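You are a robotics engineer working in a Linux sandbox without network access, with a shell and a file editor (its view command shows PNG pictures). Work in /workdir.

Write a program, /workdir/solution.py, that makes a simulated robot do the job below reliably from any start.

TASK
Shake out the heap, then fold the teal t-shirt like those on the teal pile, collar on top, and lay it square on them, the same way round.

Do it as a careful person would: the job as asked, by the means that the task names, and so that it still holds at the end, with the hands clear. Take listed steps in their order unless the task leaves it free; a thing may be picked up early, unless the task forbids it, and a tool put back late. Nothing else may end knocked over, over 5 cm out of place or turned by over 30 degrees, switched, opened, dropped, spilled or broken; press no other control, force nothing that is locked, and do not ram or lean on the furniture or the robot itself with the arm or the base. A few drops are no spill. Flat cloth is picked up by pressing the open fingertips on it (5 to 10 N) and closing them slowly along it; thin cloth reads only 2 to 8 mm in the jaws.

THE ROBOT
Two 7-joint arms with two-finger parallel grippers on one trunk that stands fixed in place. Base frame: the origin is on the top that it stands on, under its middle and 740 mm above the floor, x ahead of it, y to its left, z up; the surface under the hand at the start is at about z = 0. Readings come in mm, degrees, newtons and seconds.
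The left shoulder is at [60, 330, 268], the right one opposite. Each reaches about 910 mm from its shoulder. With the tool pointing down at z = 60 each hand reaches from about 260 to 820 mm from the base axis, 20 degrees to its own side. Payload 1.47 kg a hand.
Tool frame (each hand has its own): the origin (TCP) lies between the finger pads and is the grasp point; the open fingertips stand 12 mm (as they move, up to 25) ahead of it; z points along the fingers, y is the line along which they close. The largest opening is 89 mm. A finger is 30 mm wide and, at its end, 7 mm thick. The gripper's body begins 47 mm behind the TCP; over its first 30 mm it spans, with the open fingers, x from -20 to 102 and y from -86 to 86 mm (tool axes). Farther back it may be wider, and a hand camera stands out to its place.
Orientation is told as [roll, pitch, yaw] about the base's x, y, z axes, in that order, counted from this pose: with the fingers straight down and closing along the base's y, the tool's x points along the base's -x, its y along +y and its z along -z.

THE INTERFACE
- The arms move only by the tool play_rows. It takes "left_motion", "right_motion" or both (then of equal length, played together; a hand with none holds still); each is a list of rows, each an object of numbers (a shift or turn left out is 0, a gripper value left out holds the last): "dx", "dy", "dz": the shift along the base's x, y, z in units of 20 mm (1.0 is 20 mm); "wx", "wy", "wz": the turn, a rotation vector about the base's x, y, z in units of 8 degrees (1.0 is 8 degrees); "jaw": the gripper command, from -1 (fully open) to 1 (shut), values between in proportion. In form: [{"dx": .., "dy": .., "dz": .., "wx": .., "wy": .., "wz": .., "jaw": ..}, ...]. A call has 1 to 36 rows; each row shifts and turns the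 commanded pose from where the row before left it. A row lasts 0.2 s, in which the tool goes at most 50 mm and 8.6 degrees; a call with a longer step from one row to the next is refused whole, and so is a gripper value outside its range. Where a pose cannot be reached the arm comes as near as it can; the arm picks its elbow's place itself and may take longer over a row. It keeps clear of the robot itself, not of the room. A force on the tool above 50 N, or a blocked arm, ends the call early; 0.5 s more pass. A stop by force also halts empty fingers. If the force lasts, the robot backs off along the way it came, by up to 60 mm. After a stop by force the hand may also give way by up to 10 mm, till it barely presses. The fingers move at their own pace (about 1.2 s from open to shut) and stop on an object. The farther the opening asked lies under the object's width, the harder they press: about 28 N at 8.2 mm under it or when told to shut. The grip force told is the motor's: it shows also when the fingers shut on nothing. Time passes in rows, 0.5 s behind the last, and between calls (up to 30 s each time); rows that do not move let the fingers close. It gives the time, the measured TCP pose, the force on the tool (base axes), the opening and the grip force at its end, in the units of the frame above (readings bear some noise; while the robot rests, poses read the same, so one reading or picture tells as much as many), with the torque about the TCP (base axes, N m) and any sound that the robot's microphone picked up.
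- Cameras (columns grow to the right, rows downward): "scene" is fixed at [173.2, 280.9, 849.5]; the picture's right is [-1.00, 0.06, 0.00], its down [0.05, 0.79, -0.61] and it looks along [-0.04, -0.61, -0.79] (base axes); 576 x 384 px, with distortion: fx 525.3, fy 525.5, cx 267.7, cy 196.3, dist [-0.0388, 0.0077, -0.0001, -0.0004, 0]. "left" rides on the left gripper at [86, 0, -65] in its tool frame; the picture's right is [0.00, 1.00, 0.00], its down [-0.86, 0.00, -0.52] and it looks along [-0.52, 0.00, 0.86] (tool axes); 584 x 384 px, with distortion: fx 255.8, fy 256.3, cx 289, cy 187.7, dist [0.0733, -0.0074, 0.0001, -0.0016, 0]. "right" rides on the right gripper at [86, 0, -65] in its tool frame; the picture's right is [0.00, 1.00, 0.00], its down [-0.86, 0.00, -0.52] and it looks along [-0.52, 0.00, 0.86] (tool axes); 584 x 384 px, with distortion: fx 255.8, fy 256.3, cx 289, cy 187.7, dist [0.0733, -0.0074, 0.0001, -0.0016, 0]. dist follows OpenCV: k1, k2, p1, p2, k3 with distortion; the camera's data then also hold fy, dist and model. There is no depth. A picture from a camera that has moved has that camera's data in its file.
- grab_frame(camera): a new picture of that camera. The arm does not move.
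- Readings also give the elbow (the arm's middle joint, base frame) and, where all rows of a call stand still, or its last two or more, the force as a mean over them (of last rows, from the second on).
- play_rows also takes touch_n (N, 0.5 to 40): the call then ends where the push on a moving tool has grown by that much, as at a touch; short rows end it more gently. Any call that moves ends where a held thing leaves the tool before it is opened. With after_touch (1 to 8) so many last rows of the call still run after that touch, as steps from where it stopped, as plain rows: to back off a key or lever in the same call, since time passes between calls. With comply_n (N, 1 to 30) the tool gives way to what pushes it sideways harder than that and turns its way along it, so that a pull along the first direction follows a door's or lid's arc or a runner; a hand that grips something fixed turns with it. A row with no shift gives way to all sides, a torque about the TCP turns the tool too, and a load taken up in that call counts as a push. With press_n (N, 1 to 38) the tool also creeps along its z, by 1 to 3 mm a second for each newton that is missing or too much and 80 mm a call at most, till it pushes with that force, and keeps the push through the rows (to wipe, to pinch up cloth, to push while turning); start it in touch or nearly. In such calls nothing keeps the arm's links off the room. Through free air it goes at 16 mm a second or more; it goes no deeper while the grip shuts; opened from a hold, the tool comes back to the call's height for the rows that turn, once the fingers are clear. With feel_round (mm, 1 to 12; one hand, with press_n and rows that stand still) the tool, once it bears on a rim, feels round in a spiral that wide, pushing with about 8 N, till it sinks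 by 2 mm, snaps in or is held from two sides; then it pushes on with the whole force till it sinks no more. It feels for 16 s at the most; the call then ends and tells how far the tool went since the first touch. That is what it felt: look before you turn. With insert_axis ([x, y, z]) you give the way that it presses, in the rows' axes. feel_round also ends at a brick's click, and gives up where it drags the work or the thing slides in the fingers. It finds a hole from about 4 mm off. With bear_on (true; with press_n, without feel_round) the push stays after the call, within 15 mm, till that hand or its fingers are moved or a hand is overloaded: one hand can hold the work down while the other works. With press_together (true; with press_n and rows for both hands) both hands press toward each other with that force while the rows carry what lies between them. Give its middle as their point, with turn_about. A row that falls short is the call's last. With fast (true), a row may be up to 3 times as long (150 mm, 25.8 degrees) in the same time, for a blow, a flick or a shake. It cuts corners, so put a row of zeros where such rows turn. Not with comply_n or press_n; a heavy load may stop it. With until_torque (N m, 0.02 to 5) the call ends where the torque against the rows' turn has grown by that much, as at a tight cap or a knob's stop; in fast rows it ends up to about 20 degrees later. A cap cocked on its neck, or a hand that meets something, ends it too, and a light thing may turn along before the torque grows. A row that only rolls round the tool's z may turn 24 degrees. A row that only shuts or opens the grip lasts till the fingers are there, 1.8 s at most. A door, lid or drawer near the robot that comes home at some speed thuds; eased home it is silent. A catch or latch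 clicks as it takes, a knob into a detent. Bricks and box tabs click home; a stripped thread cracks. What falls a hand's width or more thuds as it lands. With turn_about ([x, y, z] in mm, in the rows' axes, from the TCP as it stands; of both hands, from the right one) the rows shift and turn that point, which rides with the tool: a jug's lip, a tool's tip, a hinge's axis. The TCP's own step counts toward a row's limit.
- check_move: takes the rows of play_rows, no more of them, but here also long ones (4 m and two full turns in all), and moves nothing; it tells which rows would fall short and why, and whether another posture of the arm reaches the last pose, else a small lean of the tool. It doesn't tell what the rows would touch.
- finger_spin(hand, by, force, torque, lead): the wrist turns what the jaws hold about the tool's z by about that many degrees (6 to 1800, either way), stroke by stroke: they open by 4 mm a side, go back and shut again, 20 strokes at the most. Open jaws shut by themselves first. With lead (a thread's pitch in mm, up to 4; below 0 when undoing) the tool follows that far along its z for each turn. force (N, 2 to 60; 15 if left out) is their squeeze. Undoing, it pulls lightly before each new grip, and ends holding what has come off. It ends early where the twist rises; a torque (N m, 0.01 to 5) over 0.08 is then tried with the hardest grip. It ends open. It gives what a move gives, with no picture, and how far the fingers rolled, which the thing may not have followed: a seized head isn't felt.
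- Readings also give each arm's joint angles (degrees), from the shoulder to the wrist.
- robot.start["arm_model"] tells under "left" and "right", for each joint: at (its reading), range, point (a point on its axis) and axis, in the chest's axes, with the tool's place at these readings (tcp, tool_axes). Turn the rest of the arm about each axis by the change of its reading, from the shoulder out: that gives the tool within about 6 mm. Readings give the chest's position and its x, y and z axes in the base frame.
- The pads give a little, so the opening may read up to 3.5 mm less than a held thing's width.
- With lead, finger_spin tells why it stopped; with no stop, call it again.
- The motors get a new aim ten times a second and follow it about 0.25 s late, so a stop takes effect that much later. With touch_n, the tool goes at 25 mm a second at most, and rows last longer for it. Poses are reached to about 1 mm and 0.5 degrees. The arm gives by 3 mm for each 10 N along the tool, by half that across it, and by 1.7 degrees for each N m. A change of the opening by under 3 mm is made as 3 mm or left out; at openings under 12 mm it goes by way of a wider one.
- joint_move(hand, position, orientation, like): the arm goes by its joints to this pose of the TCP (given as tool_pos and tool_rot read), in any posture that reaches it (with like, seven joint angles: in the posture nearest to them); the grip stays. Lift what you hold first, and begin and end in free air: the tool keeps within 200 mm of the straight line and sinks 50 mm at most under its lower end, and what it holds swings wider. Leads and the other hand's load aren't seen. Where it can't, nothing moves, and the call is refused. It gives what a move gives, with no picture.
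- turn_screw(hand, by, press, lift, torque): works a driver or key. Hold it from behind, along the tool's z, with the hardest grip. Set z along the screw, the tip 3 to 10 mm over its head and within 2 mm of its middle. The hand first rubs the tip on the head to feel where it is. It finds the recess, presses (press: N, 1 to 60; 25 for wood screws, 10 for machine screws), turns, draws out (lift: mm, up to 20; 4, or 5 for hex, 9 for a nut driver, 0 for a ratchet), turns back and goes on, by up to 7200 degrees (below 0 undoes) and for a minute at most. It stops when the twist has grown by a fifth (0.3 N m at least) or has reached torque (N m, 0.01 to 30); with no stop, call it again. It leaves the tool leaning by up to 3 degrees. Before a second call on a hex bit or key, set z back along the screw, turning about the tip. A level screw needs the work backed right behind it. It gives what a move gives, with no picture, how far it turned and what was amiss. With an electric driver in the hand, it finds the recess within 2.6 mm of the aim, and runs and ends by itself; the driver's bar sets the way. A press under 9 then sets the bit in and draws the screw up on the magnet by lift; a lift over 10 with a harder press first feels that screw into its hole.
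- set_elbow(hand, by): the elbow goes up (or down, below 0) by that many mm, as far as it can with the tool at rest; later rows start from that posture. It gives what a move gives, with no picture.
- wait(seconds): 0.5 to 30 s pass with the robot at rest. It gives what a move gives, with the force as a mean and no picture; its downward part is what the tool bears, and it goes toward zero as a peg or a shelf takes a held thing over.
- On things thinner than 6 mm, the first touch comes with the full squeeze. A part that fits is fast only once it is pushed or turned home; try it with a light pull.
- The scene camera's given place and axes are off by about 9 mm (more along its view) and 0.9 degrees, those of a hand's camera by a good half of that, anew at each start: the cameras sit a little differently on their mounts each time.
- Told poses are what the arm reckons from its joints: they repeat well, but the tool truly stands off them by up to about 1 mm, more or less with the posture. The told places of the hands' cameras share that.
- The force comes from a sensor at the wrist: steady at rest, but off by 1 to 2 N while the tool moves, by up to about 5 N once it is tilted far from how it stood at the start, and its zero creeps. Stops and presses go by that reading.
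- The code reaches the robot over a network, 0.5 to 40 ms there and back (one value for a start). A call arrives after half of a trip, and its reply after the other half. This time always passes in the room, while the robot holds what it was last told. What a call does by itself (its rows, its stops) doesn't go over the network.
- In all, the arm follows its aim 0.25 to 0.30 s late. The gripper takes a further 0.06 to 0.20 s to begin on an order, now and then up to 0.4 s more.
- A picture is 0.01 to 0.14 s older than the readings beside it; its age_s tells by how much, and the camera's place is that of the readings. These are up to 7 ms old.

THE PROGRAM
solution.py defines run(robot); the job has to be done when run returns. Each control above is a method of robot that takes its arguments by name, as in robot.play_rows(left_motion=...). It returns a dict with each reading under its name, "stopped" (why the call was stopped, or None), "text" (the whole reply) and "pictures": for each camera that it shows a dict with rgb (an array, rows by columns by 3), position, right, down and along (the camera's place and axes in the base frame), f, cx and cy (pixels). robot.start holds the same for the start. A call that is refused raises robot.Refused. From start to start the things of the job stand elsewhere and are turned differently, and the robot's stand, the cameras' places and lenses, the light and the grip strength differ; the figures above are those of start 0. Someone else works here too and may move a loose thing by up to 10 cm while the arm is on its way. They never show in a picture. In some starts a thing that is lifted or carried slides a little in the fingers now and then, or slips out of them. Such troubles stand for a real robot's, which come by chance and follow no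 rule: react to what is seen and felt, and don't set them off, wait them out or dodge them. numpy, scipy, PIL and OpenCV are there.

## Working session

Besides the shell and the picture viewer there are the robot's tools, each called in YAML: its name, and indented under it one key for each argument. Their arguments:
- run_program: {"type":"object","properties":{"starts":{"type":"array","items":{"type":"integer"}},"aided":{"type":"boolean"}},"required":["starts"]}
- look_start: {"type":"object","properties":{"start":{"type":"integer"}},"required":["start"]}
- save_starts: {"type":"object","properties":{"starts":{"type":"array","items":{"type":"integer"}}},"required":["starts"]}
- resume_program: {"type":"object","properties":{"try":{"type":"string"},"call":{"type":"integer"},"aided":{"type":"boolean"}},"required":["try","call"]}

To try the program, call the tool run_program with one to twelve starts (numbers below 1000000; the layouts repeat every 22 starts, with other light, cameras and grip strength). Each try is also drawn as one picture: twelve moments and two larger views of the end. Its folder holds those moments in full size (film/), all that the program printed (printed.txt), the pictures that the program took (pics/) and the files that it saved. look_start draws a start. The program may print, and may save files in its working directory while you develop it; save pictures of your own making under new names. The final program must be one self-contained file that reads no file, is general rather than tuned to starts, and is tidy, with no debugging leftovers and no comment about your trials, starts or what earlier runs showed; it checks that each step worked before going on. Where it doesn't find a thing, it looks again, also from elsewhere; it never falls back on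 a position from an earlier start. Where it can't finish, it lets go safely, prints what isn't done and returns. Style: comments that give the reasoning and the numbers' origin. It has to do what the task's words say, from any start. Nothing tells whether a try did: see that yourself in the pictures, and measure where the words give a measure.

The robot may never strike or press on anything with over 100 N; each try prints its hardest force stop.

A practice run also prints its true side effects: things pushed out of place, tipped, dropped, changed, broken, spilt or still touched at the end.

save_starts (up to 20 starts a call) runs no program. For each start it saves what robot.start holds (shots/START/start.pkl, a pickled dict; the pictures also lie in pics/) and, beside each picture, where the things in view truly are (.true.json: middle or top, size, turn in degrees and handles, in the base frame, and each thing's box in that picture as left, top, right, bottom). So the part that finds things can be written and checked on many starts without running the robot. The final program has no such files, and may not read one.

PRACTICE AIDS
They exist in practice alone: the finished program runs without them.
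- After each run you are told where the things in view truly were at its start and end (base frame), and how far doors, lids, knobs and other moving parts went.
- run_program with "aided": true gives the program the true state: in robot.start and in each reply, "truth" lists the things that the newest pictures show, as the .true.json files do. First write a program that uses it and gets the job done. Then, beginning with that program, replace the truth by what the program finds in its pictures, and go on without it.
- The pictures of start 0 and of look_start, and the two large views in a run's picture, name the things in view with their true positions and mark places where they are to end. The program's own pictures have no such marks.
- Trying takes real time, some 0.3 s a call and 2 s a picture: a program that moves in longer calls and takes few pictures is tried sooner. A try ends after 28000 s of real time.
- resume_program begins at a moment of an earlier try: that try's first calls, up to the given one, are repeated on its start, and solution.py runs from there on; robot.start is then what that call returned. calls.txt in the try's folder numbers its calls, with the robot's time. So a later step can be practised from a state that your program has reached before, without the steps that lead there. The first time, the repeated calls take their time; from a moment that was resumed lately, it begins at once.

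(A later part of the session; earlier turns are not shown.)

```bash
        self.arms.go(paths, step=26)
        self.cell.check_grips()
        self.cell.let_go(HANDS, 30)
        self.laid, self.sides_folded, self.guesses, self.flips = None, True, 0, 0

    # Choosing the next hold. Each take_ method says whether it found one that the arms can reach.

    def take_pair(self, grips, hands=None, wind=0.0):
        """Pinches with the free hand, or with both, and hangs the shirt up; gives the hand of each grip, or None."""
        cell = self.cell
        orders = [hands] if hands else [[OTHER[cell.held[0]]]] if len(grips) == 1 else [HANDS, HANDS[::-1]]
        for order in orders:
            given = dict(zip(order, grips))
            left, right = (given[h].xy if h in given else self.arms.pose[h].p[:2] for h in HANDS)
            turn = wrap(heading(left - right) - 90)
            if abs(turn) > 105 or norm(left - right) < 215:  # the arms would cross, or the hands touch
                continue
            if len(given) == 2 and cell.held:
                keeper = cell.held[0]
                cell.let_go([keeper])
                cell.withdraw({keeper: ready(keeper)})
            poses = cell.plan_pinch(given, {"left": 90 + turn, "right": -90 + turn + wind}, self.hang_paths)
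            if poses:
                cell.pinch(poses, {h: grip.opening for h, grip in given.items()})
                self.hang()
                return order
        return None

    def take_one_corner(self, corners):
        """Shakes the shirt out by the first of these corners that a hand can reach."""
        cell = self.cell
        for corner in corners[:6]:
            for hand in HANDS if corner.tip[1] > -220 else HANDS[::-1]:
                grip = corner_grip(corner)
                cell.withdraw({OTHER[hand]: aside(OTHER[hand])})
                poses = cell.plan_pinch({hand: grip}, {hand: 90 * SIDE[hand]},
                                        lambda p: {hand: self.lift_path(hand, p[hand])})
                if poses:
                    cell.pinch(poses, {hand: grip.opening})
                    self.shake_out(hand)
                    return
        raise Trouble("no corner of the shirt is in reach")

    def take_corners(self, sight):
        """Takes the shirt by corners of its outline, whichever part of it they may be.

        What hung lowest now lies farthest, and that is always a cuff or a corner of the hem.
        """
        cell, arms, corners, was_laid = self.cell, self.arms, sight.corners(), self.laid is not None
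        self.guesses += 1
        # The body alone covers 150000 square mm; under 66000 it is rolled up or twisted.
        hopeful = self.guesses <= MOST_GUESSES and not (was_laid and sight.area < 66000)
        if cell.held and hopeful:
            keeper, fresh = cell.held[0], OTHER[cell.held[0]]
            kept = arms.pose[keeper].p[:2]
            for corner in ranked(corners, lambda xy: xy[0] if was_laid else norm(xy - kept))[:2]:
                if self.take_pair([corner_grip(corner)]):
                    single = arms.gap(fresh) < max(5.2, arms.gap(keeper) - 1)  # a thicker pinch holds several parts
                    self.lay_and_keep(fresh if was_laid or single else keeper)
                    return
        if cell.held:
            self.put_down()
        farthest = ranked(corners, lambda xy: xy[0])
        partners = [corner for corner in farthest[1:] if hopeful and corner.sharpness > 0.55
                    and norm(corner.tip - farthest[0].tip) > (260 if was_laid else 380)]
        for partner in partners[:2]:
            hands = self.take_pair([corner_grip(farthest[0]), corner_grip(partner)])
            if hands:
                self.lay_and_keep(hands[0])
                return
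        middle = places(sight.mask).mean(0)
        self.take_one_corner(farthest if was_laid else ranked(corners, lambda xy: norm(xy - middle)))

    def take_hem(self, sight, lie):
        """Takes a shirt that was laid down by its sleeves by both corners of its hem."""
        spots = [lie.spot(sight, HEM_HOLD * [side, 1]) for side in (1, -1)]
        if not (all(spots) and any(spot.sure for spot in spots) and all(spot.down[0] > 0.8 for spot in spots)):
            return False
        # Close to the leaflets the knuckles have room only if the jaws shut along the hem.
        for grips in ([Grip(spot.xy, heading(spot.down), 40) for spot in spots],
                      [Grip(spot.xy - 6 * spot.down, heading(spot.outward), 40, 46) for spot in spots]):
            if self.take_pair(grips, wind=HEM_WIND):
                self.flips = 0
                self.lay_and_keep("right")
                return True
        return False

    def take_shoulder(self, sight):
        """With the shirt laid down by its hem and the right corner still held, takes the shoulder of that side."""
        cloth = places(sight.mask)
        yoke = cloth[cloth[:, 0] > cloth[:, 0].max() - 120]
        y = (yoke[:, 1].mean() + self.arms.pose["right"].p[1]) / 2 - 30  # between the neck and the sleeve
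        column = cloth[np.abs(cloth[:, 1] - y) < 6, 0]
        if not (len(column) and self.take_pair([Grip(sight.drawn_in(np.array([column.max() - 22, y])), 90, 40)])):
            return False
        self.face_up = sight.printed > 800
        self.lay_by_side([SHOULDER_HOLD, HEM_HOLD])
        return True

    def side_grips(self, sight, lie, side, with_hem=True):
        """Grips at a side's shoulder and at its hem, or None."""
        shoulder = lie.spot(sight, SHOULDER_HOLD * [side, 1])
        if not (shoulder and (shoulder.sure or self.laid.expected)):
            return None
        grips = [Grip(shoulder.xy, heading(shoulder.outward), 40)]
        if not with_hem:
            return grips
        hem = lie.spot(sight, HEM_HOLD * [side, 1])
        if hem and hem.sure:
            return grips + [Grip(hem.xy, heading(hem.outward), 40)]
        # The corner lies turned in: take that side's outermost cloth, if it is about a side's length away.
        cloth = places(sight.field > 17)
        cloth = cloth[(cloth - shoulder.xy) @ shoulder.outward > -90]
        if not len(cloth):
            return None
        xy = cloth[(cloth @ (shoulder.down + 0.4 * shoulder.outward)).argmax()]
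        return grips + [Grip(xy, heading(xy - shoulder.xy) + 90, 20)] if 280 < norm(xy - shoulder.xy) < 440 else None

    def fold_grips(self, sight, lie, side):
        """The grips on the line where a side is to be folded under, or None unless the outline bears both out.

        The upper one is measured from the neck's point, since it decides whether the collar ends up in the middle.
        """
        top, hem = (lie.spot(sight, uv) for uv in FOLD_HOLDS * [side, 1])
        if not (top and hem and hem.sure):
            return None
        from_neck = (FOLD_HOLDS[0] - NECK) @ [top.outward, top.down]
        neck = sight.peak(top.xy - from_neck, -top.down)
        if neck is None and not top.sure:
            return None
        xy = top.xy if neck is None else neck + from_neck
        if abs(norm(xy - hem.xy) - norm(FOLD_HOLDS[1] - FOLD_HOLDS[0])) > 35:
            return None
        return [Grip(p, heading(xy - hem.xy) + 90, 0) for p in (xy, hem.xy)]

    def holds_hem(self, hand, lie, side):
        """Whether this hand alone holds the shirt, by that side's corner of the hem."""
        return self.cell.held == [hand] and norm(lie.fold_ends()[HANDS.index(hand)] - HEM_HOLD * [side, 1]) < 90

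    def take_side(self, sight, lie, strip_x):
        """Takes the shirt by one side: to fold the sides under if it lies smooth and face up, else to turn it over."""
        far_side = max((1, -1), key=lambda s: lie.beyond([s * 100, 240])[0, 0])
        outward, down = (lie.direction(np.array([far_side * 150, 240]), step) for step in ([far_side, 0], [0, 1]))
        across = outward[0] > 0.75  # within 40 degrees of lying across the table
        grips = across and down[1] < 0 and self.fold_grips(sight, lie, far_side)
        if grips and self.take_pair(grips, HANDS):
            if self.face_up and lie.match > 0.935 - 0.01 * self.flips:  # a flat shirt matches to 0.95 or better
                self.fold_sides(strip_x)
            else:
                self.lay_by_side(FOLD_HOLDS)
            return True
        for side in (far_side, -far_side):
            by_hem = self.holds_hem("right", lie, side)
            if by_hem or (across and down[1] < 0 and side == far_side):
                grips = self.side_grips(sight, lie, side, with_hem=not by_hem)
                if grips and self.take_pair(grips, HANDS[:len(grips)]):
                    self.lay_by_side([SHOULDER_HOLD, HEM_HOLD])
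                    return True
        return across and down[1] > 0 and lie.match > 0.85 and self.take_round(sight, lie, far_side)

    def take_round(self, sight, lie, side):
        """Turns a shirt whose collar points to the right: one lay by its side bares the hem, the next is by the hem."""
        corner = self.holds_hem("left", lie, -side) and lie.spot(sight, HEM_HOLD * [side, 1])
        if corner and self.take_pair([Grip(corner.xy, heading(corner.down), 40)], wind=HEM_WIND):
            self.flips = 0
            self.lay_and_keep("right")
            return True
        grips = self.side_grips(sight, lie, side)
        if not (grips and self.take_pair(grips, HANDS[::-1])):
            return False
        self.lay([HEM_HOLD, SHOULDER_HOLD])
        self.flips += MOST_FLIPS // 3
        self.cell.let_go(["right"])
        return True

    def take_strip(self, sight, strip):
        """Takes a strip that isn't neat by its far fold and lays it open again."""
        holds = [strip.point(*(strip.size / 2 - [32, 20]) * [SIDE[h], -1]) for h in HANDS]
        grips = [Grip(sight.drawn_in(xy), 0, 20) for xy in holds]
        if not (abs(strip.size[0] - STRIP[0]) < 60 and self.take_pair(grips, HANDS)):
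            return False
        self.face_up = sight.printed > 800
        self.lay_by_side(FOLD_HOLDS - [15, 0])
        return True

    def reopen(self, sight, strip):
        """Undoes a strip that isn't neat. A turned-up hem only falls out when it hangs free, below the collar."""
        self.sides_folded = False
        if strip.curl > 1:
            self.take_one_corner(ranked(sight.corners(), lambda xy: xy[1]))
        elif not self.take_strip(sight, strip):
            self.take_corners(sight)

    def find_lie(self, sight):
        """The lie that explains the sight, or None. The fold that was expected counts unless another fits better."""
        laid = self.laid
        lie = self.matcher.fit(sight, *laid.ends, laid.expected)
        if laid.expected and lie.match < 0.93:
            other = self.matcher.fit(sight, *laid.ends)
            lie = other if other.match > max(lie.match + 0.012, 0.85) else lie
        return lie if lie.match > (0.7 if laid.expected else 0.76) else None

    def judge_face(self, sight, lie):
        """The print tells which face is up; where pleats or the flap may hide it, the count of turns has to."""
        place = lie.place(PRINT)[0]
        if lie.beyond(PRINT)[0, 0] > 0 and np.sum(norm(sight.print_ - place) < 85) * CELL ** 2 > 700:
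            self.face_up = True
        elif sight.printed < 200 and lie.covered(PRINT)[0] < 10 and read(sight.sure, place)[0] > 35:
            self.face_up = False

    def advance(self, sight, strip_x):
        """Takes the best hold that the sight offers and lays the shirt down from it."""
        laid = self.laid
        by_hem = laid and self.cell.held == ["right"] and laid.span < HEM_SPAN and sight.area > 85000
        if by_hem and self.flips < 3 and self.take_shoulder(sight):
            return
        lie = laid and self.flips < MOST_FLIPS and self.find_lie(sight)
        if lie:
            self.judge_face(sight, lie)
            by_sleeves = laid.span > HEM_SPAN + 10 and lie.offset > 30
            if self.take_side(sight, lie, strip_x) or (by_sleeves and self.take_hem(sight, lie)):
                return
        self.take_corners(sight)


# ------------------------------------------------------------------------------------------ the half fold on the pile

HALF_V = 240.0  # the half fold's line on the shirt: the middle, and half of what the bend takes up
TURN_RADIUS = 100.0  # on this curve the dragged pile passes the right column


class Delivery:
    """Drags the pile to the strip, folds the strip in half onto it and pushes the two back."""

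    def __init__(self, cell):
        self.cell, self.arms = cell, cell.arms
        self.home = cell.pile
        self.away = self.covered = False

    def strip_x(self):
        """Where the strip should lie so that one curved push takes the pile home, clear of column and leaflets."""
        x = self.home.middle[0] + PUSH_RADIUS * (1 - way(self.home.heading)[1])
        return min(max(x, 292), self.cell.far - 165)

    def at_home(self):
        """The job allows 50 mm and 30 degrees; the rest is left for the error of measuring."""
        pile = self.cell.pile
        return norm(pile.middle - self.home.middle) < 42 and abs(pile.heading - self.home.heading) < 24

    def way_home(self, stage):
        """The pile's way from its place at the strip's hem: a right turn round the column, to end in line with home."""
        home, straight = self.home, max(self.home.heading, 0)
        hub = home.middle + TURN_RADIUS * way(home.heading + 90)
        shift = (stage.middle[0] - TURN_RADIUS - hub[0]) * way(straight) / way(straight)[0]
        shift[1] = min(shift[1], stage.middle[1] - hub[1])
        last = straight if shift[0] > 25 else home.heading
        return [Block(hub + shift - TURN_RADIUS * way(angle + 90), angle) for angle in np.linspace(90, last, 7)]

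    def leave(self, pose):
        if not any(self.arms.move({"right": [pose, pose.but(z=220)]}) for _ in range(3)):
            raise Trouble("the right hand can't leave the pile")

    def drag(self, stops):
        """Drags the bare pile through these places with the open fingertips pressed on it, and looks where it is.

        11 N make the pads hold better than the table. They press on the quarter that is farthest from the column.
        """
        cell, arms = self.cell, self.arms
        path = [Pose(at(block.point(35, -35), PILE_TOP + 14), block.heading - 180) for block in [cell.pile] + stops]
        arms.travel("right", path[0].back(200))
        arms.go({"right": path[0]}, {"right": OPEN})
        arms.play({"right": [{}] * 8}, press_n=11)
        arms.go({"right": [pose.but(z=arms.pose["right"].p[2]) for pose in path[1:]]}, step=10)
        cell.pile = stops[-1]
        self.leave(path[-1].back(30))
        cell.find_pile()

    def fetch(self, strip):
        """Sets the pile in line with the strip, its collar 16 mm from the hem so that neither lies on the other."""
        cell = self.cell
        cell.withdraw({"left": aside("left")})
        cell.find_pile()
        if not self.at_home():  # someone has moved it, and that is now its place
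            self.home = cell.pile
        self.away = True
        stage = Block(strip.point(-(strip.size[0] + PILE_SIZE[0]) / 2 - 16, 0), strip.heading)
        for _ in range(4):
            self.drag((self.way_home(stage)[::-1] if cell.pile.heading < 60 else []) + [stage])
            if np.all(np.abs(stage.local(cell.pile.middle)) < [12, 6]) and abs(cell.pile.heading - stage.heading) < 4:
                return
        raise Trouble("the pile doesn't come to lie in line with the shirt")

    def fold_paths(self, strip, tilts, leans):
        """Each hand's pinch on the half fold's line, 22 mm within an edge, and its way from there across the pile.

        Drawn low across the pile, the hem's half rolls under and the collar's half follows on top, face up. The arms
        pass each other only with their wrists tilted apart across the strip, and leant apart along it toward the end.
        """
        pile, ahead, half = self.cell.pile, strip.gear[0] - (HALF_V - GEAR_V), max(strip.size[1] / 2 - 22, 72)
        marks = ((strip, ahead, 33, 0), (strip, ahead, 45, 0), (strip, ahead - 60, 95, 0), (pile, 170, 102, 0),
                 (pile, 60, 102, 0.4), (pile, -20, 102, 0.7), (pile, -94, 97, 1))
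        paths = {h: [] for h in HANDS}
        for (hand, tilt, full_lean), (block, a, z, part) in itertools.product(zip(HANDS, tilts, leans), marks):
            lean = -SIDE[hand] * block.frame @ [part * full_lean, tilt]
            xy = block.point(a, SIDE[hand] * half) - 18 * np.radians(lean)  # the cloth is held 18 mm ahead of the TCP
            paths[hand].append(Pose(at(xy, z), block.heading - 90 + 180 * SIDE[hand], lean))
        return paths

    def fold_onto_pile(self, strip):
        cell, arms = self.cell, self.arms
        cell.withdraw({h: ready(h) for h in HANDS})
        for leans, tilts in itertools.product(((20, 8), (26, 12), (26, 24)), ((6, 6), (0, 12))):
            paths = self.fold_paths(strip, tilts, leans)
            if arms.can({h: approach(path[0]) + path[1:] for h, path in paths.items()}):
                break
        else:
            raise Trouble("the arms can't make the half fold")
        cell.pinch({h: path.pop(0) for h, path in paths.items()}, dict.fromkeys(HANDS, 50))
        self.covered = True
        if not arms.move(paths, step=20):  # the arms came too near each other: on with more lean
            arms.go({h: [pose.but(lean=pose.lean - [0, 10 * SIDE[h]]) for pose in (arms.pose[h], paths[h][-1])]
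                     for h in HANDS}, step=20)
        cell.check_grips()
        cell.let_go(HANDS, 30)
        left, right = (arms.pose[h].back(35) for h in HANDS)
        arms.move({"left": [left, left.but(by=[0, 220, 30])], "right": [right, right.back(50)]})
        cell.withdraw({"left": aside("left"), "right": ready("right")})

    def stack(self):
        """Looks at the shirt on the pile, from a second place if need be."""
        cell = self.cell
        for shift in ((0, 0), (70, 80)):
            plan = cell.pile_view(shift).plan(PILE_TOP + 8)  # the height of the shirt's edges
            for mask in patches(shirts(plan), 20000):
                if norm(places(mask).mean(0) - cell.pile.middle) < 120:
                    return Stack(plan, mask, cell.pile)
        raise Trouble("the pile isn't seen")

    def push(self, push):
        """Pushes a face of the pile's lower shirt with the fingertips; says whether the arm could."""
        cell, arms = self.cell, self.arms
        piles, tcps, normals = pushed(cell.pile.numbers()[None], push[None], np.linspace(0, 1, 5))
        yaws = normals - 360 * np.round(arms.wound("right", Pose(at(tcps[0], 0), normals[0])) / 360)
        # The tips run 10 mm over the table. Leaning by 12 degrees, the fingers keep off the shirt on top.
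        stroke = [Pose(at(tcp, 32), yaw, -12 * way(yaw)) for tcp, yaw in zip(tcps, yaws)]
        before, after = (pose.but(by=at(30 * way(pose.yaw), 0)) for pose in (stroke[0], stroke[-1]))
        if not (arms.swing("right", before.but(z=220)) and arms.can({"right": [before, *stroke, after, after.but(z=220)]})):
            return False
        if arms.move({"right": before}, {"right": 30}):
            arms.move({"right": stroke + [after]}, step=12)
            cell.pile = Block(piles[-1, :2], piles[-1, 2])
        self.leave(arms.pose["right"])
        return True

    def push_home(self):
        """Pushes the pile, with the shirt on it, back to where it lay, planning anew after each push."""
        cell = self.cell
        for _ in range(14):
            pushes = first_pushes(cell.pile.numbers(), self.home.numbers(), self.arms.foot["right"], cell.far)
            if not any(self.push(push) for push in pushes[:12]):
                break
            stack = self.stack()
            cell.pile = Block(stack.middle, stack.heading)
        if not self.at_home():
            raise Trouble("the pile isn't back in its place")

    def deliver(self, strip, lenience):
        self.fetch(strip)
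        self.fold_onto_pile(strip)
        stack = self.stack()
        if stack.overhang > 24 or not stack.square():
            raise Trouble("the shirt doesn't lie square on the pile")
        if stack.creases > 0.036 * lenience:  # from nearer, the collar's seams show more than on the strip
            raise Trouble("the shirt doesn't lie smooth on the pile")
        self.push_home()
        if not self.stack().square():
            raise Trouble("the shirt has slid on the pile")
        self.away = False

    def uncover(self):
        """Takes the shirt off the pile and sets it down in the middle of the table."""
        cell = self.cell
        grip = Grip(cell.pile.point(60, 0), cell.pile.heading, 40, level=PILE_TOP + 35)
        away = [Pose([300, y, z], -90, (0, lean)) for y, z, lean in ((-230, 480, 10), (140, 480, 30), (140, 160, 10))]
        poses = cell.plan_pinch({"right": grip}, {"right": -140}, lambda p: {"right": [p["right"].but(z=300)] + away})
        if not poses:
            raise Trouble("the shirt on the pile is out of reach")
        self.covered = False  # whatever the pinch finds, the next look at the pile will tell
        cell.pinch(poses, {"right": grip.opening}, creep_rows=22)  # time to creep down through the soft layers
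        self.arms.go({"right": [poses["right"].but(z=300)] + away})
        cell.let_go(["right"], OPEN)
        cell.withdraw({"right": ready("right")})

    def undo(self):
        """Bares the pile and drags it back, so that the shirt can be folded anew."""
        cell = self.cell
        cell.withdraw({"left": aside("left"), "right": ready("right")})
        if self.covered:
            self.uncover()
        cell.find_pile()
        for _ in range(3):
            self.drag((self.way_home(cell.pile) if cell.pile.heading > 60 else []) + [self.home])
            if self.at_home():
                self.away = False
                return
        raise Trouble("the pile isn't back in its place")


# ------------------------------------------------------------------------------------------------------------ the job

ROUNDS = 70  # a fold takes five to ten, so this leaves room for several fresh starts


def fold_and_stack(shirt, delivery, troubles):
    """Looks and acts, round by round, till the shirt lies neatly on the pile in the pile's place."""
    in_trouble = False
    for count in range(ROUNDS):
        lenience = 1 + np.clip((count - 25) / 50, 0, 0.5)  # late in the job a fair strip is better than none
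        try:
            if in_trouble:
                shirt.put_down()
                in_trouble = False
            if delivery.away:
                delivery.undo()
            sight = shirt.look()
            strip = Strip(sight) if shirt.sides_folded else None
            if strip is None:
                shirt.advance(sight, delivery.strip_x())
            elif strip.fault > lenience:
                shirt.reopen(sight, strip)
            else:
                shirt.sides_folded = False
                delivery.deliver(strip, lenience)
                return
        except troubles as why:
            print(f"Trying again, since {why}.")
            in_trouble = True
    raise Trouble("the shirt didn't come to lie folded on the pile")


def run(robot):
    troubles = (Trouble, robot.Refused)

    def done(step, *arguments):
        try:
            step(*arguments)
        except troubles as why:
            print(f"Not done: {why}.")
            return False
        return True

    cell = Cell(robot)
    if not (done(cell.survey) and done(cell.find_pile)):
        return
    towel, shirt, delivery = Towel(cell), Shirt(cell), Delivery(cell)
    if not (done(towel.park) and done(fold_and_stack, shirt, delivery, troubles)):
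        done(shirt.put_down)
        if delivery.away:
            done(delivery.undo)
    done(towel.put_back)
    done(cell.withdraw, {h: ready(h) for h in HANDS})
E
cat p1.py p2.py p3.py p4.py > final.py; wc final.py; awk 'length>120{print FILENAME": "FNR": "length}' final.py; python -m pyflakes final.py 2>&1 | head; python -c "import final"
```

```text
 1758 11321 88009 final.py
final.py: 894: 121
final.py: 1063: 121
final.py: 1644: 124
python3.13: No module named pyflakes
```

```bash
cd /workdir; wc -l fin/*.py; cat fin/p1.py
```

```text
  1758 fin/final.py
   476 fin/p1.py
   363 fin/p2.py
   269 fin/p3.py
   650 fin/p4.py
  3516 total
"""Shakes out the teal t-shirt, folds it and lays it on the teal pile.

The table is too shallow to spread the shirt out, so gravity does the smoothing: the hands pinch two points, hang the
shirt from them, draw it taut, shake it and lay it down again. Each round looks from above and picks a better pair:

  1. corners of the outline, as long as it isn't known which part of the shirt they are;
  2. once a model of the shirt fits the outline, the hem and then the hem and shoulder of one side, which leaves the
     shirt lying across the table with its collar to the left;
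  3. the ends of the line where one side is to be folded under. Laid down to and fro from that hold, the shirt becomes
     a strip as wide as the pile, with both sides underneath and the print on top.

A folded shirt would fall open if two pinches carried it. So the pile is dragged to the strip's hem, the strip is
folded in half onto it, and the two are pushed back to the pile's place. Whatever doesn't pass its check is done anew.
A towel that lies in the way is parked, and put back at the end.

Lengths are in mm and angles in degrees, in the base frame: x is away from the robot, y to its left.
"""
import collections
import itertools

import cv2
import numpy as np
from scipy import ndimage as ndi
from scipy.optimize import least_squares
from scipy.spatial.transform import Rotation


class Trouble(Exception):
    """A step didn't work; the text says which."""


# ---------------------------------------------------------------------------------------------------------- geometry

UP = np.array([0.0, 0.0, 1.0])
DOWN = np.diag([-1.0, 1.0, -1.0])  # the tool's axes at roll, pitch and yaw 0


def norm(v):
    return np.linalg.norm(v, axis=-1)


def unit(v):
    v = np.asarray(v, float)
    return v / max(norm(v), 1e-9)


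def heading(v):
    return np.degrees(np.arctan2(v[1], v[0]))


def way(angle):
    return np.array([np.cos(np.radians(angle)), np.sin(np.radians(angle))])


def wrap(angle):
    return (angle + 180.0) % 360.0 - 180.0


def at(xy, z):
    return np.array([xy[0], xy[1], z], float)


def turned(rotvec):
    return Rotation.from_rotvec(rotvec, degrees=True).as_matrix()


def rotation(angle):
    c, s = way(angle)
    return np.array([[c, -s], [s, c]])


def along(polygon, step=8.0):
    """Evenly spaced points on a polygon's edge."""
    ring = np.vstack([polygon, polygon[:1]])
    length = np.r_[0, np.cumsum(norm(np.diff(ring, axis=0)))]
    marks = np.arange(0, length[-1], step)
    return np.c_[np.interp(marks, length, ring[:, 0]), np.interp(marks, length, ring[:, 1])]


class Pose:
    """A tool pose: place, yaw and lean.

    The yaw isn't wrapped, so that a path knows which way the wrist winds. The lean is a level vector that says to
    where, and by how many degrees, the fingers swing from straight down.
    """

    def __init__(self, p, yaw, lean=(0.0, 0.0)):
        self.p, self.yaw, self.lean = np.array(p, float), float(yaw), np.array(lean, float)

    @staticmethod
    def of(p, axes, near_yaw):
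        z = axes[:, 2]
        lean = unit(z[:2]) * np.degrees(np.arccos(np.clip(-z[2], -1, 1)))
        y = (turned([-lean[1], lean[0], 0]) @ axes)[:, 1]
        return Pose(p, near_yaw + wrap(heading(y) - 90 - near_yaw), lean)

    def axes(self):
        return turned([self.lean[1], -self.lean[0], 0]) @ turned([0, 0, self.yaw]) @ DOWN

    def but(self, p=None, z=None, lean=None, by=(0, 0, 0)):
        pose = Pose(self.p if p is None else p, self.yaw, self.lean if lean is None else lean)
        if z is not None:
            pose.p[2] = z
        pose.p += by
        return pose

    def back(self, distance):
        return self.but(by=-distance * self.axes()[:, 2])

    def points(self, in_tool):
        return self.p + np.asarray(in_tool, float) @ self.axes().T

    def toward(self, other, s):
        return Pose(self.p + s * (other.p - self.p), self.yaw + s * (other.yaw - self.yaw),
                    self.lean + s * (other.lean - self.lean))


# -------------------------------------------------------------------------------------------------------------- arms

HANDS = ("left", "right")
SIDE = {"left": 1, "right": -1}
OTHER = {"left": "right", "right": "left"}
OPEN = 88.8  # the fingers' largest opening
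EMPTY = 1.2  # an opening under this holds nothing; thin cloth reads 2 to 8
MOST_ROWS = 36

# The hand as balls (x, y, z, radius in the tool's axes): fingers, two knuckles, camera, motor, flange and wrist.
BALLS = np.array([[0, 0, -10, 25], [0, 42, -68, 34], [0, -42, -68, 34], [72, 0, -72, 34], [0, 0, -120, 52],
                  [0, 0, -190, 50], [0, 0, -265, 60.0]])


def hands_apart(a, b):
    centres = [pose.points(BALLS[:, :3]) for pose in (a, b)]
    return (norm(centres[0][:, None] - centres[1]) - BALLS[:, 3] - BALLS[:, 3:]).min()


def jaw(gap):
    return float(np.clip(1 - 2 * gap / OPEN, -1, 1))


def row(a, b):
    """The step between two poses in the rows' units of 20 mm and 8 degrees."""
    turn = Rotation.from_matrix(b.axes() @ a.axes().T).as_rotvec(degrees=True)
    return dict(zip(("dx", "dy", "dz", "wx", "wy", "wz"), map(float, np.r_[(b.p - a.p) / 20, turn / 8])))


def in_steps(paths, step, turn_step):
    """Cuts the hands' paths (lists of poses, the n-th of each at the same moment) into even steps."""
    def count(a, b):
        turn = max(np.hypot(b.yaw - a.yaw, norm(b.lean - a.lean)),
                   np.degrees(Rotation.from_matrix(b.axes() @ a.axes().T).magnitude()))
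        return int(max(1, np.ceil(norm(b.p - a.p) / step), np.ceil(turn / turn_step)))

    counts = np.max([[count(a, b) for a, b in zip(p, p[1:])] for p in paths.values()], axis=0)
    return {h: p[:1] + [a.toward(b, (i + 1) / n) for a, b, n in zip(p, p[1:], counts) for i in range(n)]
            for h, p in paths.items()}


class Chain:
    """One arm's kinematics, from the model in robot.start."""

    def __init__(self, model, chest):
        self.zero = np.array(model["at"])
        self.axis = np.array([unit(a) for a in model["axis"]])
        self.point = np.array(model["point"]) + chest
        self.tcp = np.array(model["tcp"]) + chest
        self.tool = np.array(model["tool_axes"]).T
        self.range = np.array(model["range"])
        self.foot = self.point[0, :2]  # where the arm's column stands on the table

    def forward(self, q):
        turn, shift, axes, points = np.eye(3), np.zeros(3), [], []
        for a, p, r in zip(self.axis, self.point, turned(self.axis * (q - self.zero)[:, None])):
            axes.append(turn @ a)
            points.append(turn @ p + shift)
            shift, turn = shift + turn @ (p - r @ p), turn @ r
        return turn @ self.tcp + shift, turn @ self.tool, np.array(axes), np.array(points)

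    def inverse(self, pose):
        """Joint angles with the elbow up, by damped least squares; the spare freedom keeps the third joint at 0."""
        sense = self.axis[0, 2]
        bearing = heading(pose.p[:2] - self.foot)
        q = np.array([sense * bearing, -20, 0, 120, 0, 80, -sense * wrap(pose.yaw - bearing - 180)])
        for _ in range(60):
            p, axes, spin, points = self.forward(q)
            turn = Rotation.from_matrix(pose.axes() @ axes.T).as_rotvec()
            miss = np.r_[pose.p - p, 200 * turn, -50 * np.radians(q[2])]
            jacobian = np.vstack([np.cross(spin, p - points).T, 200 * spin.T, 50 * np.eye(7)[2]])
            step = np.linalg.solve(jacobian.T @ jacobian + 50 * np.eye(7), jacobian.T @ miss)
            q = np.clip(q + np.degrees(step * 0.25 / max(0.25, np.abs(step).max())), *self.range.T)
        return q


class Arms:
    """Moves the two hands and keeps the poses that they were last told."""

    def __init__(self, robot):
        self.robot, self.reply = robot, robot.start
        chest = np.array(robot.start["chest position"])
        self.chain = {h: Chain(robot.start["arm_model"][h], chest) for h in HANDS}
        self.foot = {h: self.chain[h].foot for h in HANDS}
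        self.pose = {h: self.measured(h, 0.0) for h in HANDS}

    def measured(self, hand, near_yaw):
        axes = Rotation.from_euler("xyz", self.reply[hand + "_tool_rot"], degrees=True).as_matrix() @ DOWN
        return Pose.of(self.reply[hand + "_tool_pos"], axes, near_yaw)

    def gap(self, hand):
        return self.reply[hand + "_finger_gap"]

    def span(self):
        return norm(self.pose["left"].p - self.pose["right"].p)

    def wound(self, hand, pose):
        """About how far the last joint stands from the middle of its range at a pose."""
        return pose.yaw - heading(pose.p[:2] - self.foot[hand]) - 180 * SIDE[hand]

    def play(self, rows, **options):
        """Plays rows; says whether they all ran."""
        self.reply = self.robot.play_rows(**{h + "_motion": r for h, r in rows.items()}, **options)
        done = not self.reply["stopped"] and "out of reach" not in self.reply["text"]
        for h in rows:
            # Rows count from the commanded pose. A loaded arm gives way, so its reading wouldn't tell that pose.
            if not done or "press_n" in options or norm(self.reply[h + "_contact_force"]) < 3:
                self.pose[h] = self.measured(h, self.pose[h].yaw)
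        return done

    def fingers(self, gaps):
        self.play({h: [{"jaw": jaw(gap)}] for h, gap in gaps.items()})

    def from_here(self, paths):
        return {h: [self.pose[h]] + (p if isinstance(p, list) else [p]) for h, p in paths.items()}

    def can(self, paths):
        """Whether the arms reach all of these paths; None where the wrists or the hands' nearness rule them out."""
        paths = self.from_here(paths)
        if any(abs(self.wound(h, pose)) > 170 for h, path in paths.items() for pose in path[1:]):
            return None
        stops = in_steps(paths, 40, 15)
        count = max(map(len, stops.values()))
        pairs = zip(*(stops.get(h, [self.pose[h]] * count) for h in HANDS))
        if min(hands_apart(a, b) for a, b in pairs) < min(12, hands_apart(*self.pose.values())):
            return None
        for scale in (1.5, 2, 3, 5):
            if max(map(len, stops.values())) > MOST_ROWS + 1:
                stops = in_steps(paths, 40 * scale, 15 * scale)
        rows = {h + "_motion": [row(a, b) for a, b in zip(p, p[1:])][:MOST_ROWS] for h, p in stops.items()}
        try:
            return "short" not in self.robot.check_move(**rows)["text"]
        except self.robot.Refused:
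            return False

    def move(self, paths, gaps=None, step=45.0, **options):
        """Plays lists of poses, step mm and 8 degrees a row at most; says whether the hands got to the end."""
        stops = in_steps(self.from_here(paths), step, 8.0)
        rows = {h: [row(a, b) for a, b in zip(p, p[1:])] for h, p in stops.items()}
        total = max(map(len, rows.values()))
        for h, gap in (gaps or {}).items():
            rows[h][min(2, total - 1)]["jaw"] = jaw(gap)  # by the third row the fingers are off the cloth
        for i in range(0, total, MOST_ROWS):
            goals = {h: stops[h][min(i + MOST_ROWS, total)] for h in rows}
            self.pose.update(goals)
            if self.play({h: r[i:i + MOST_ROWS] for h, r in rows.items()}, **options):
                continue
            for h in rows:
                # The reading's yaw is wrapped; the nearest pose of the path tells how far the wrist has wound.
                here = self.pose[h]
                nearest = min(stops[h][i:i + MOST_ROWS + 1],
                              key=lambda stop: norm(stop.p - here.p) + abs(wrap(stop.yaw - here.yaw)))
                here.yaw = nearest.yaw + wrap(here.yaw - nearest.yaw)
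            if self.reply["stopped"] or max(norm(self.pose[h].p - goals[h].p) for h in rows) > 8:
                return False
        return True

    def go(self, paths, gaps=None, step=45.0):
        if not self.move(paths, gaps, step):
            raise Trouble("a move ended early: " + (self.reply["stopped"] or "out of reach"))

    def swing(self, hand, pose):
        """Goes by the joints into a posture with the elbow up; says whether it got there.

        Long runs of rows let the elbow creep sideways, and a wall stands close beside the right arm.
        """
        angles = Rotation.from_matrix(pose.axes() @ DOWN).as_euler("xyz", degrees=True)
        try:
            self.reply = self.robot.joint_move(hand=hand, position=pose.p.tolist(), orientation=angles.tolist(),
                                               like=self.chain[hand].inverse(pose).tolist())
        except self.robot.Refused:
            return self.move({hand: pose})
        self.pose[hand] = self.measured(hand, pose.yaw)
        return not self.reply["stopped"]

    def travel(self, hand, pose):
        if not self.swing(hand, pose):
            raise Trouble(f"the {hand} arm doesn't get there")

    def untwist(self, hand):
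        if abs(self.reply[hand + "_joint angles"][2]) > 10:
            self.swing(hand, self.pose[hand])


# ---------------------------------------------------------------------------------------------------------- pictures

# Pictures are redrawn as maps of the table. A cell is about a pixel of a hand's camera from half a metre up.
CELL = 2.0
MAP_X, MAP_Y = np.meshgrid(np.arange(-160, 700, CELL), np.arange(-800, 640, CELL), indexing="ij")
MAP_CORNER = np.array([MAP_X[0, 0], MAP_Y[0, 0]])


class View:
    """A picture with its camera, put right by the mount's error (a turn and a shift in the camera's axes)."""

    def __init__(self, picture, mount=np.zeros(6)):
        self.rgb = np.asarray(picture["rgb"])
        told = np.array([picture["right"], picture["down"], picture["along"]], float)
        self.eye = np.array(picture["position"], float) + mount[3:] @ told
        self.axes = turned(mount[:3]).T @ told
        self.lens = np.array([[picture["f"], 0, picture["cx"]],
                              [0, picture.get("fy", picture["f"]), picture["cy"]], [0, 0, 1.0]])
        self.dist = np.array(picture.get("dist", np.zeros(5)), float)

    def pixel(self, points):
        c = (np.asarray(points, float) - self.eye) @ self.axes.T
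        depth = np.maximum(c[..., 2], 1e-3)
        x, y = c[..., 0] / depth, c[..., 1] / depth
        k1, k2, p1, p2, k3 = self.dist
        r2 = np.minimum(x * x + y * y, 3.0)  # far outside the picture the lens's polynomial would turn back into it
        grow = 1 + r2 * (k1 + r2 * (k2 + r2 * k3))
        u = x * grow + 2 * p1 * x * y + p2 * (r2 + 2 * x * x)
        v = y * grow + p1 * (r2 + 2 * y * y) + 2 * p2 * x * y
        return np.stack([u * self.lens[0, 0] + self.lens[0, 2], v * self.lens[1, 1] + self.lens[1, 2]], -1)

    def rays(self, pixels):
        """The pixels' directions in the camera's axes."""
        flat = cv2.undistortPoints(np.asarray(pixels, float).reshape(-1, 1, 2), self.lens, self.dist).reshape(-1, 2)
        return np.c_[flat, np.ones(len(flat))]

    def plan(self, z):
        """The picture, less its grain, as a map of the level z; black where it shows nothing."""
        uv = self.pixel(np.dstack([MAP_X, MAP_Y, np.full(MAP_X.shape, z)])).astype(np.float32)
        smooth = cv2.GaussianBlur(self.rgb.astype(np.float32), (0, 0), 0.7)
        return cv2.remap(smooth, uv[..., 0], uv[..., 1], cv2.INTER_LINEAR)


def shared_rays(views):
    """The marks that two of the views both show: the two views' numbers and the mark's ray in each."""
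    sift, marks = cv2.SIFT_create(contrastThreshold=0.02, enable_precise_upscale=True), {}
    for i, view in enumerate(views):
        grey = cv2.normalize(cv2.cvtColor(view.rgb, cv2.COLOR_RGB2GRAY), None, 0, 255, cv2.NORM_MINMAX)
        keys, looks = sift.detectAndCompute(grey, None)
        if len(keys) > 1:
            pixels = np.array([key.pt for key in keys])
            marks[i] = pixels, view.rays(pixels), np.sqrt(looks / looks.sum(1, keepdims=True))
    # A match has to be clearly the best (Lowe's ratio). Marks that stay in place are the hand's own fingers.
    pairs = [(i, j, *marks[i][1][m.queryIdx], *marks[j][1][m.trainIdx]) for i, j in itertools.combinations(marks, 2)
             for m, second in cv2.BFMatcher().knnMatch(marks[i][2], marks[j][2], k=2)
             if m.distance < 0.75 * second.distance and norm(marks[i][0][m.queryIdx] - marks[j][0][m.trainIdx]) > 6]
    pairs = np.array(pairs).reshape(-1, 8)
    return pairs[:, 0].astype(int), pairs[:, 1].astype(int), pairs[:, 2:5], pairs[:, 5:]


def mount_error(pictures):
    """The mount error of a hand's camera that makes the rays of shared marks meet, and the points where they do."""
    views = [View(picture) for picture in pictures]
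    first, second, first_rays, second_rays = shared_rays(views)
    eyes, axes = np.array([view.eye for view in views]), np.array([view.axes for view in views])

    def meeting(mount):
        """For each pair of rays: by how much they miss, where, how far from the eye, and the sine between them."""
        eye = eyes + mount[3:] @ axes
        a, b = (np.einsum("ni,nij->nj", rays @ turned(mount[:3]).T, axes[k])
                for rays, k in ((first_rays, first), (second_rays, second)))
        normal, base = np.cross(a, b), eye[second] - eye[first]
        sine = norm(normal) + 1e-9
        distance = (np.cross(base, b) * normal).sum(1) / sine ** 2
        return (base * normal).sum(1) / sine, eye[first] + distance[:, None] * a, distance, sine

    mount = np.zeros(6)
    miss, _, distance, _ = meeting(mount)
    sound = (np.abs(miss) < 40) & (distance > 150) & (distance < 1000)
    for scale in (8, 2, 0.7):  # ever less heed to false matches; the error is held to about 0.5 degrees and 3 mm
        mount = least_squares(lambda m: np.r_[meeting(m)[0][sound], 2 * m[:3], 0.3 * m[3:]], mount,
                              loss="cauchy", f_scale=scale).x
    miss, points, _, sine = meeting(mount)
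    return mount, points[sound & (np.abs(miss) < 1.5) & (sine > 0.2)]


def excess(plan, channel, other):
    """How far one colour outweighs another, whatever the light. Greys give about 0; the 20 quiets dark cells."""
    return (plan[..., channel] - plan[..., other]) / (plan[..., channel] + plan[..., other] + 20)


def teal(plan):
    return excess(plan, 1, 0) > 0.2


def orange(plan):
    return excess(plan, 0, 1) > 0.15


def yellow(plan):
    return (excess(plan, 1, 2) > 0.2) & ~orange(plan) & ~teal(plan)


def ball(radius):
    return cv2.getStructuringElement(cv2.MORPH_ELLIPSE, (2 * radius + 1, 2 * radius + 1))


def shirts(plan):
    """Teal cloth with its print, a yellow gear and a white one.

    The white gear looks like the table and may reach a fold, so within 42 cells of the yellow one bays are bridged.
    """
    cloth = teal(plan)
    gear = yellow(plan) & ndi.binary_dilation(cloth, iterations=12)
    near_gear = ndi.binary_dilation(ndi.binary_opening(gear), iterations=42)
    bridged = cv2.morphologyEx(cloth.astype(np.uint8), cv2.MORPH_CLOSE, ball(15)) > 0
    return cloth | gear | (near_gear & bridged)


def cells(xy):
    return (np.asarray(xy, float) - MAP_CORNER) / CELL


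def places(mask):
    return np.c_[MAP_X[mask], MAP_Y[mask]]


def disc(centre, radius):
    return np.hypot(MAP_X - centre[0], MAP_Y - centre[1]) < radius


def drawn(polygon, shape=MAP_X.shape):
    """A polygon, given in cells, as a mask."""
    corners = np.round(polygon[:, ::-1] * 16).astype(np.int32)
    return cv2.fillPoly(np.zeros(shape, np.uint8), [corners], 1, shift=4) > 0


def patches(mask, least):
    """The mask's connected parts of at least so many square mm, the largest first, with their holes filled."""
    labels, _ = ndi.label(ndi.binary_opening(mask))
    sizes = np.bincount(labels.ravel())[1:] * CELL ** 2
    return [ndi.binary_fill_holes(labels == i + 1) for i in np.argsort(-sizes) if sizes[i] >= least]


def outline(mask):
    rings = cv2.findContours(mask.astype(np.uint8), cv2.RETR_EXTERNAL, cv2.CHAIN_APPROX_NONE)[0]
    return max(rings, key=len)[:, 0, ::-1] * CELL + MAP_CORNER


def read(field, xy):
    where = cells(np.atleast_2d(xy)).T
    return ndi.map_coordinates(field.astype(np.float32, copy=False), where, order=1, mode="nearest", output=float)


def inside_by(mask):
    """Distance from a mask's edge in mm, above 0 within it."""
    mask = mask.astype(np.uint8)
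    inner, outer = (cv2.distanceTransform(m, cv2.DIST_L2, 5) for m in (mask, 1 - mask))
    return cv2.GaussianBlur(CELL * (inner - outer - (mask - np.float32(0.5))), (0, 0), 1)


def creases(plan, mask):
    """How much plain cloth's brightness varies over 3 to 10 mm, as a part of it.

    Grain is finer than that and the lighting coarser. Smooth cloth with its seams gives 0.015 to 0.028.
    """
    plain = ndi.binary_erosion(mask & teal(plan), iterations=4)
    if not plain.any():
        return np.inf
    weight, bright = plain.astype(np.float32), np.log(plan[..., 1] + plan[..., 2] + 10)
    fine, coarse = (cv2.GaussianBlur(bright * weight, (0, 0), s)[plain] / cv2.GaussianBlur(weight, (0, 0), s)[plain]
                    for s in (3 / CELL, 10 / CELL))
    return np.sqrt(np.mean((fine - coarse) ** 2))
```

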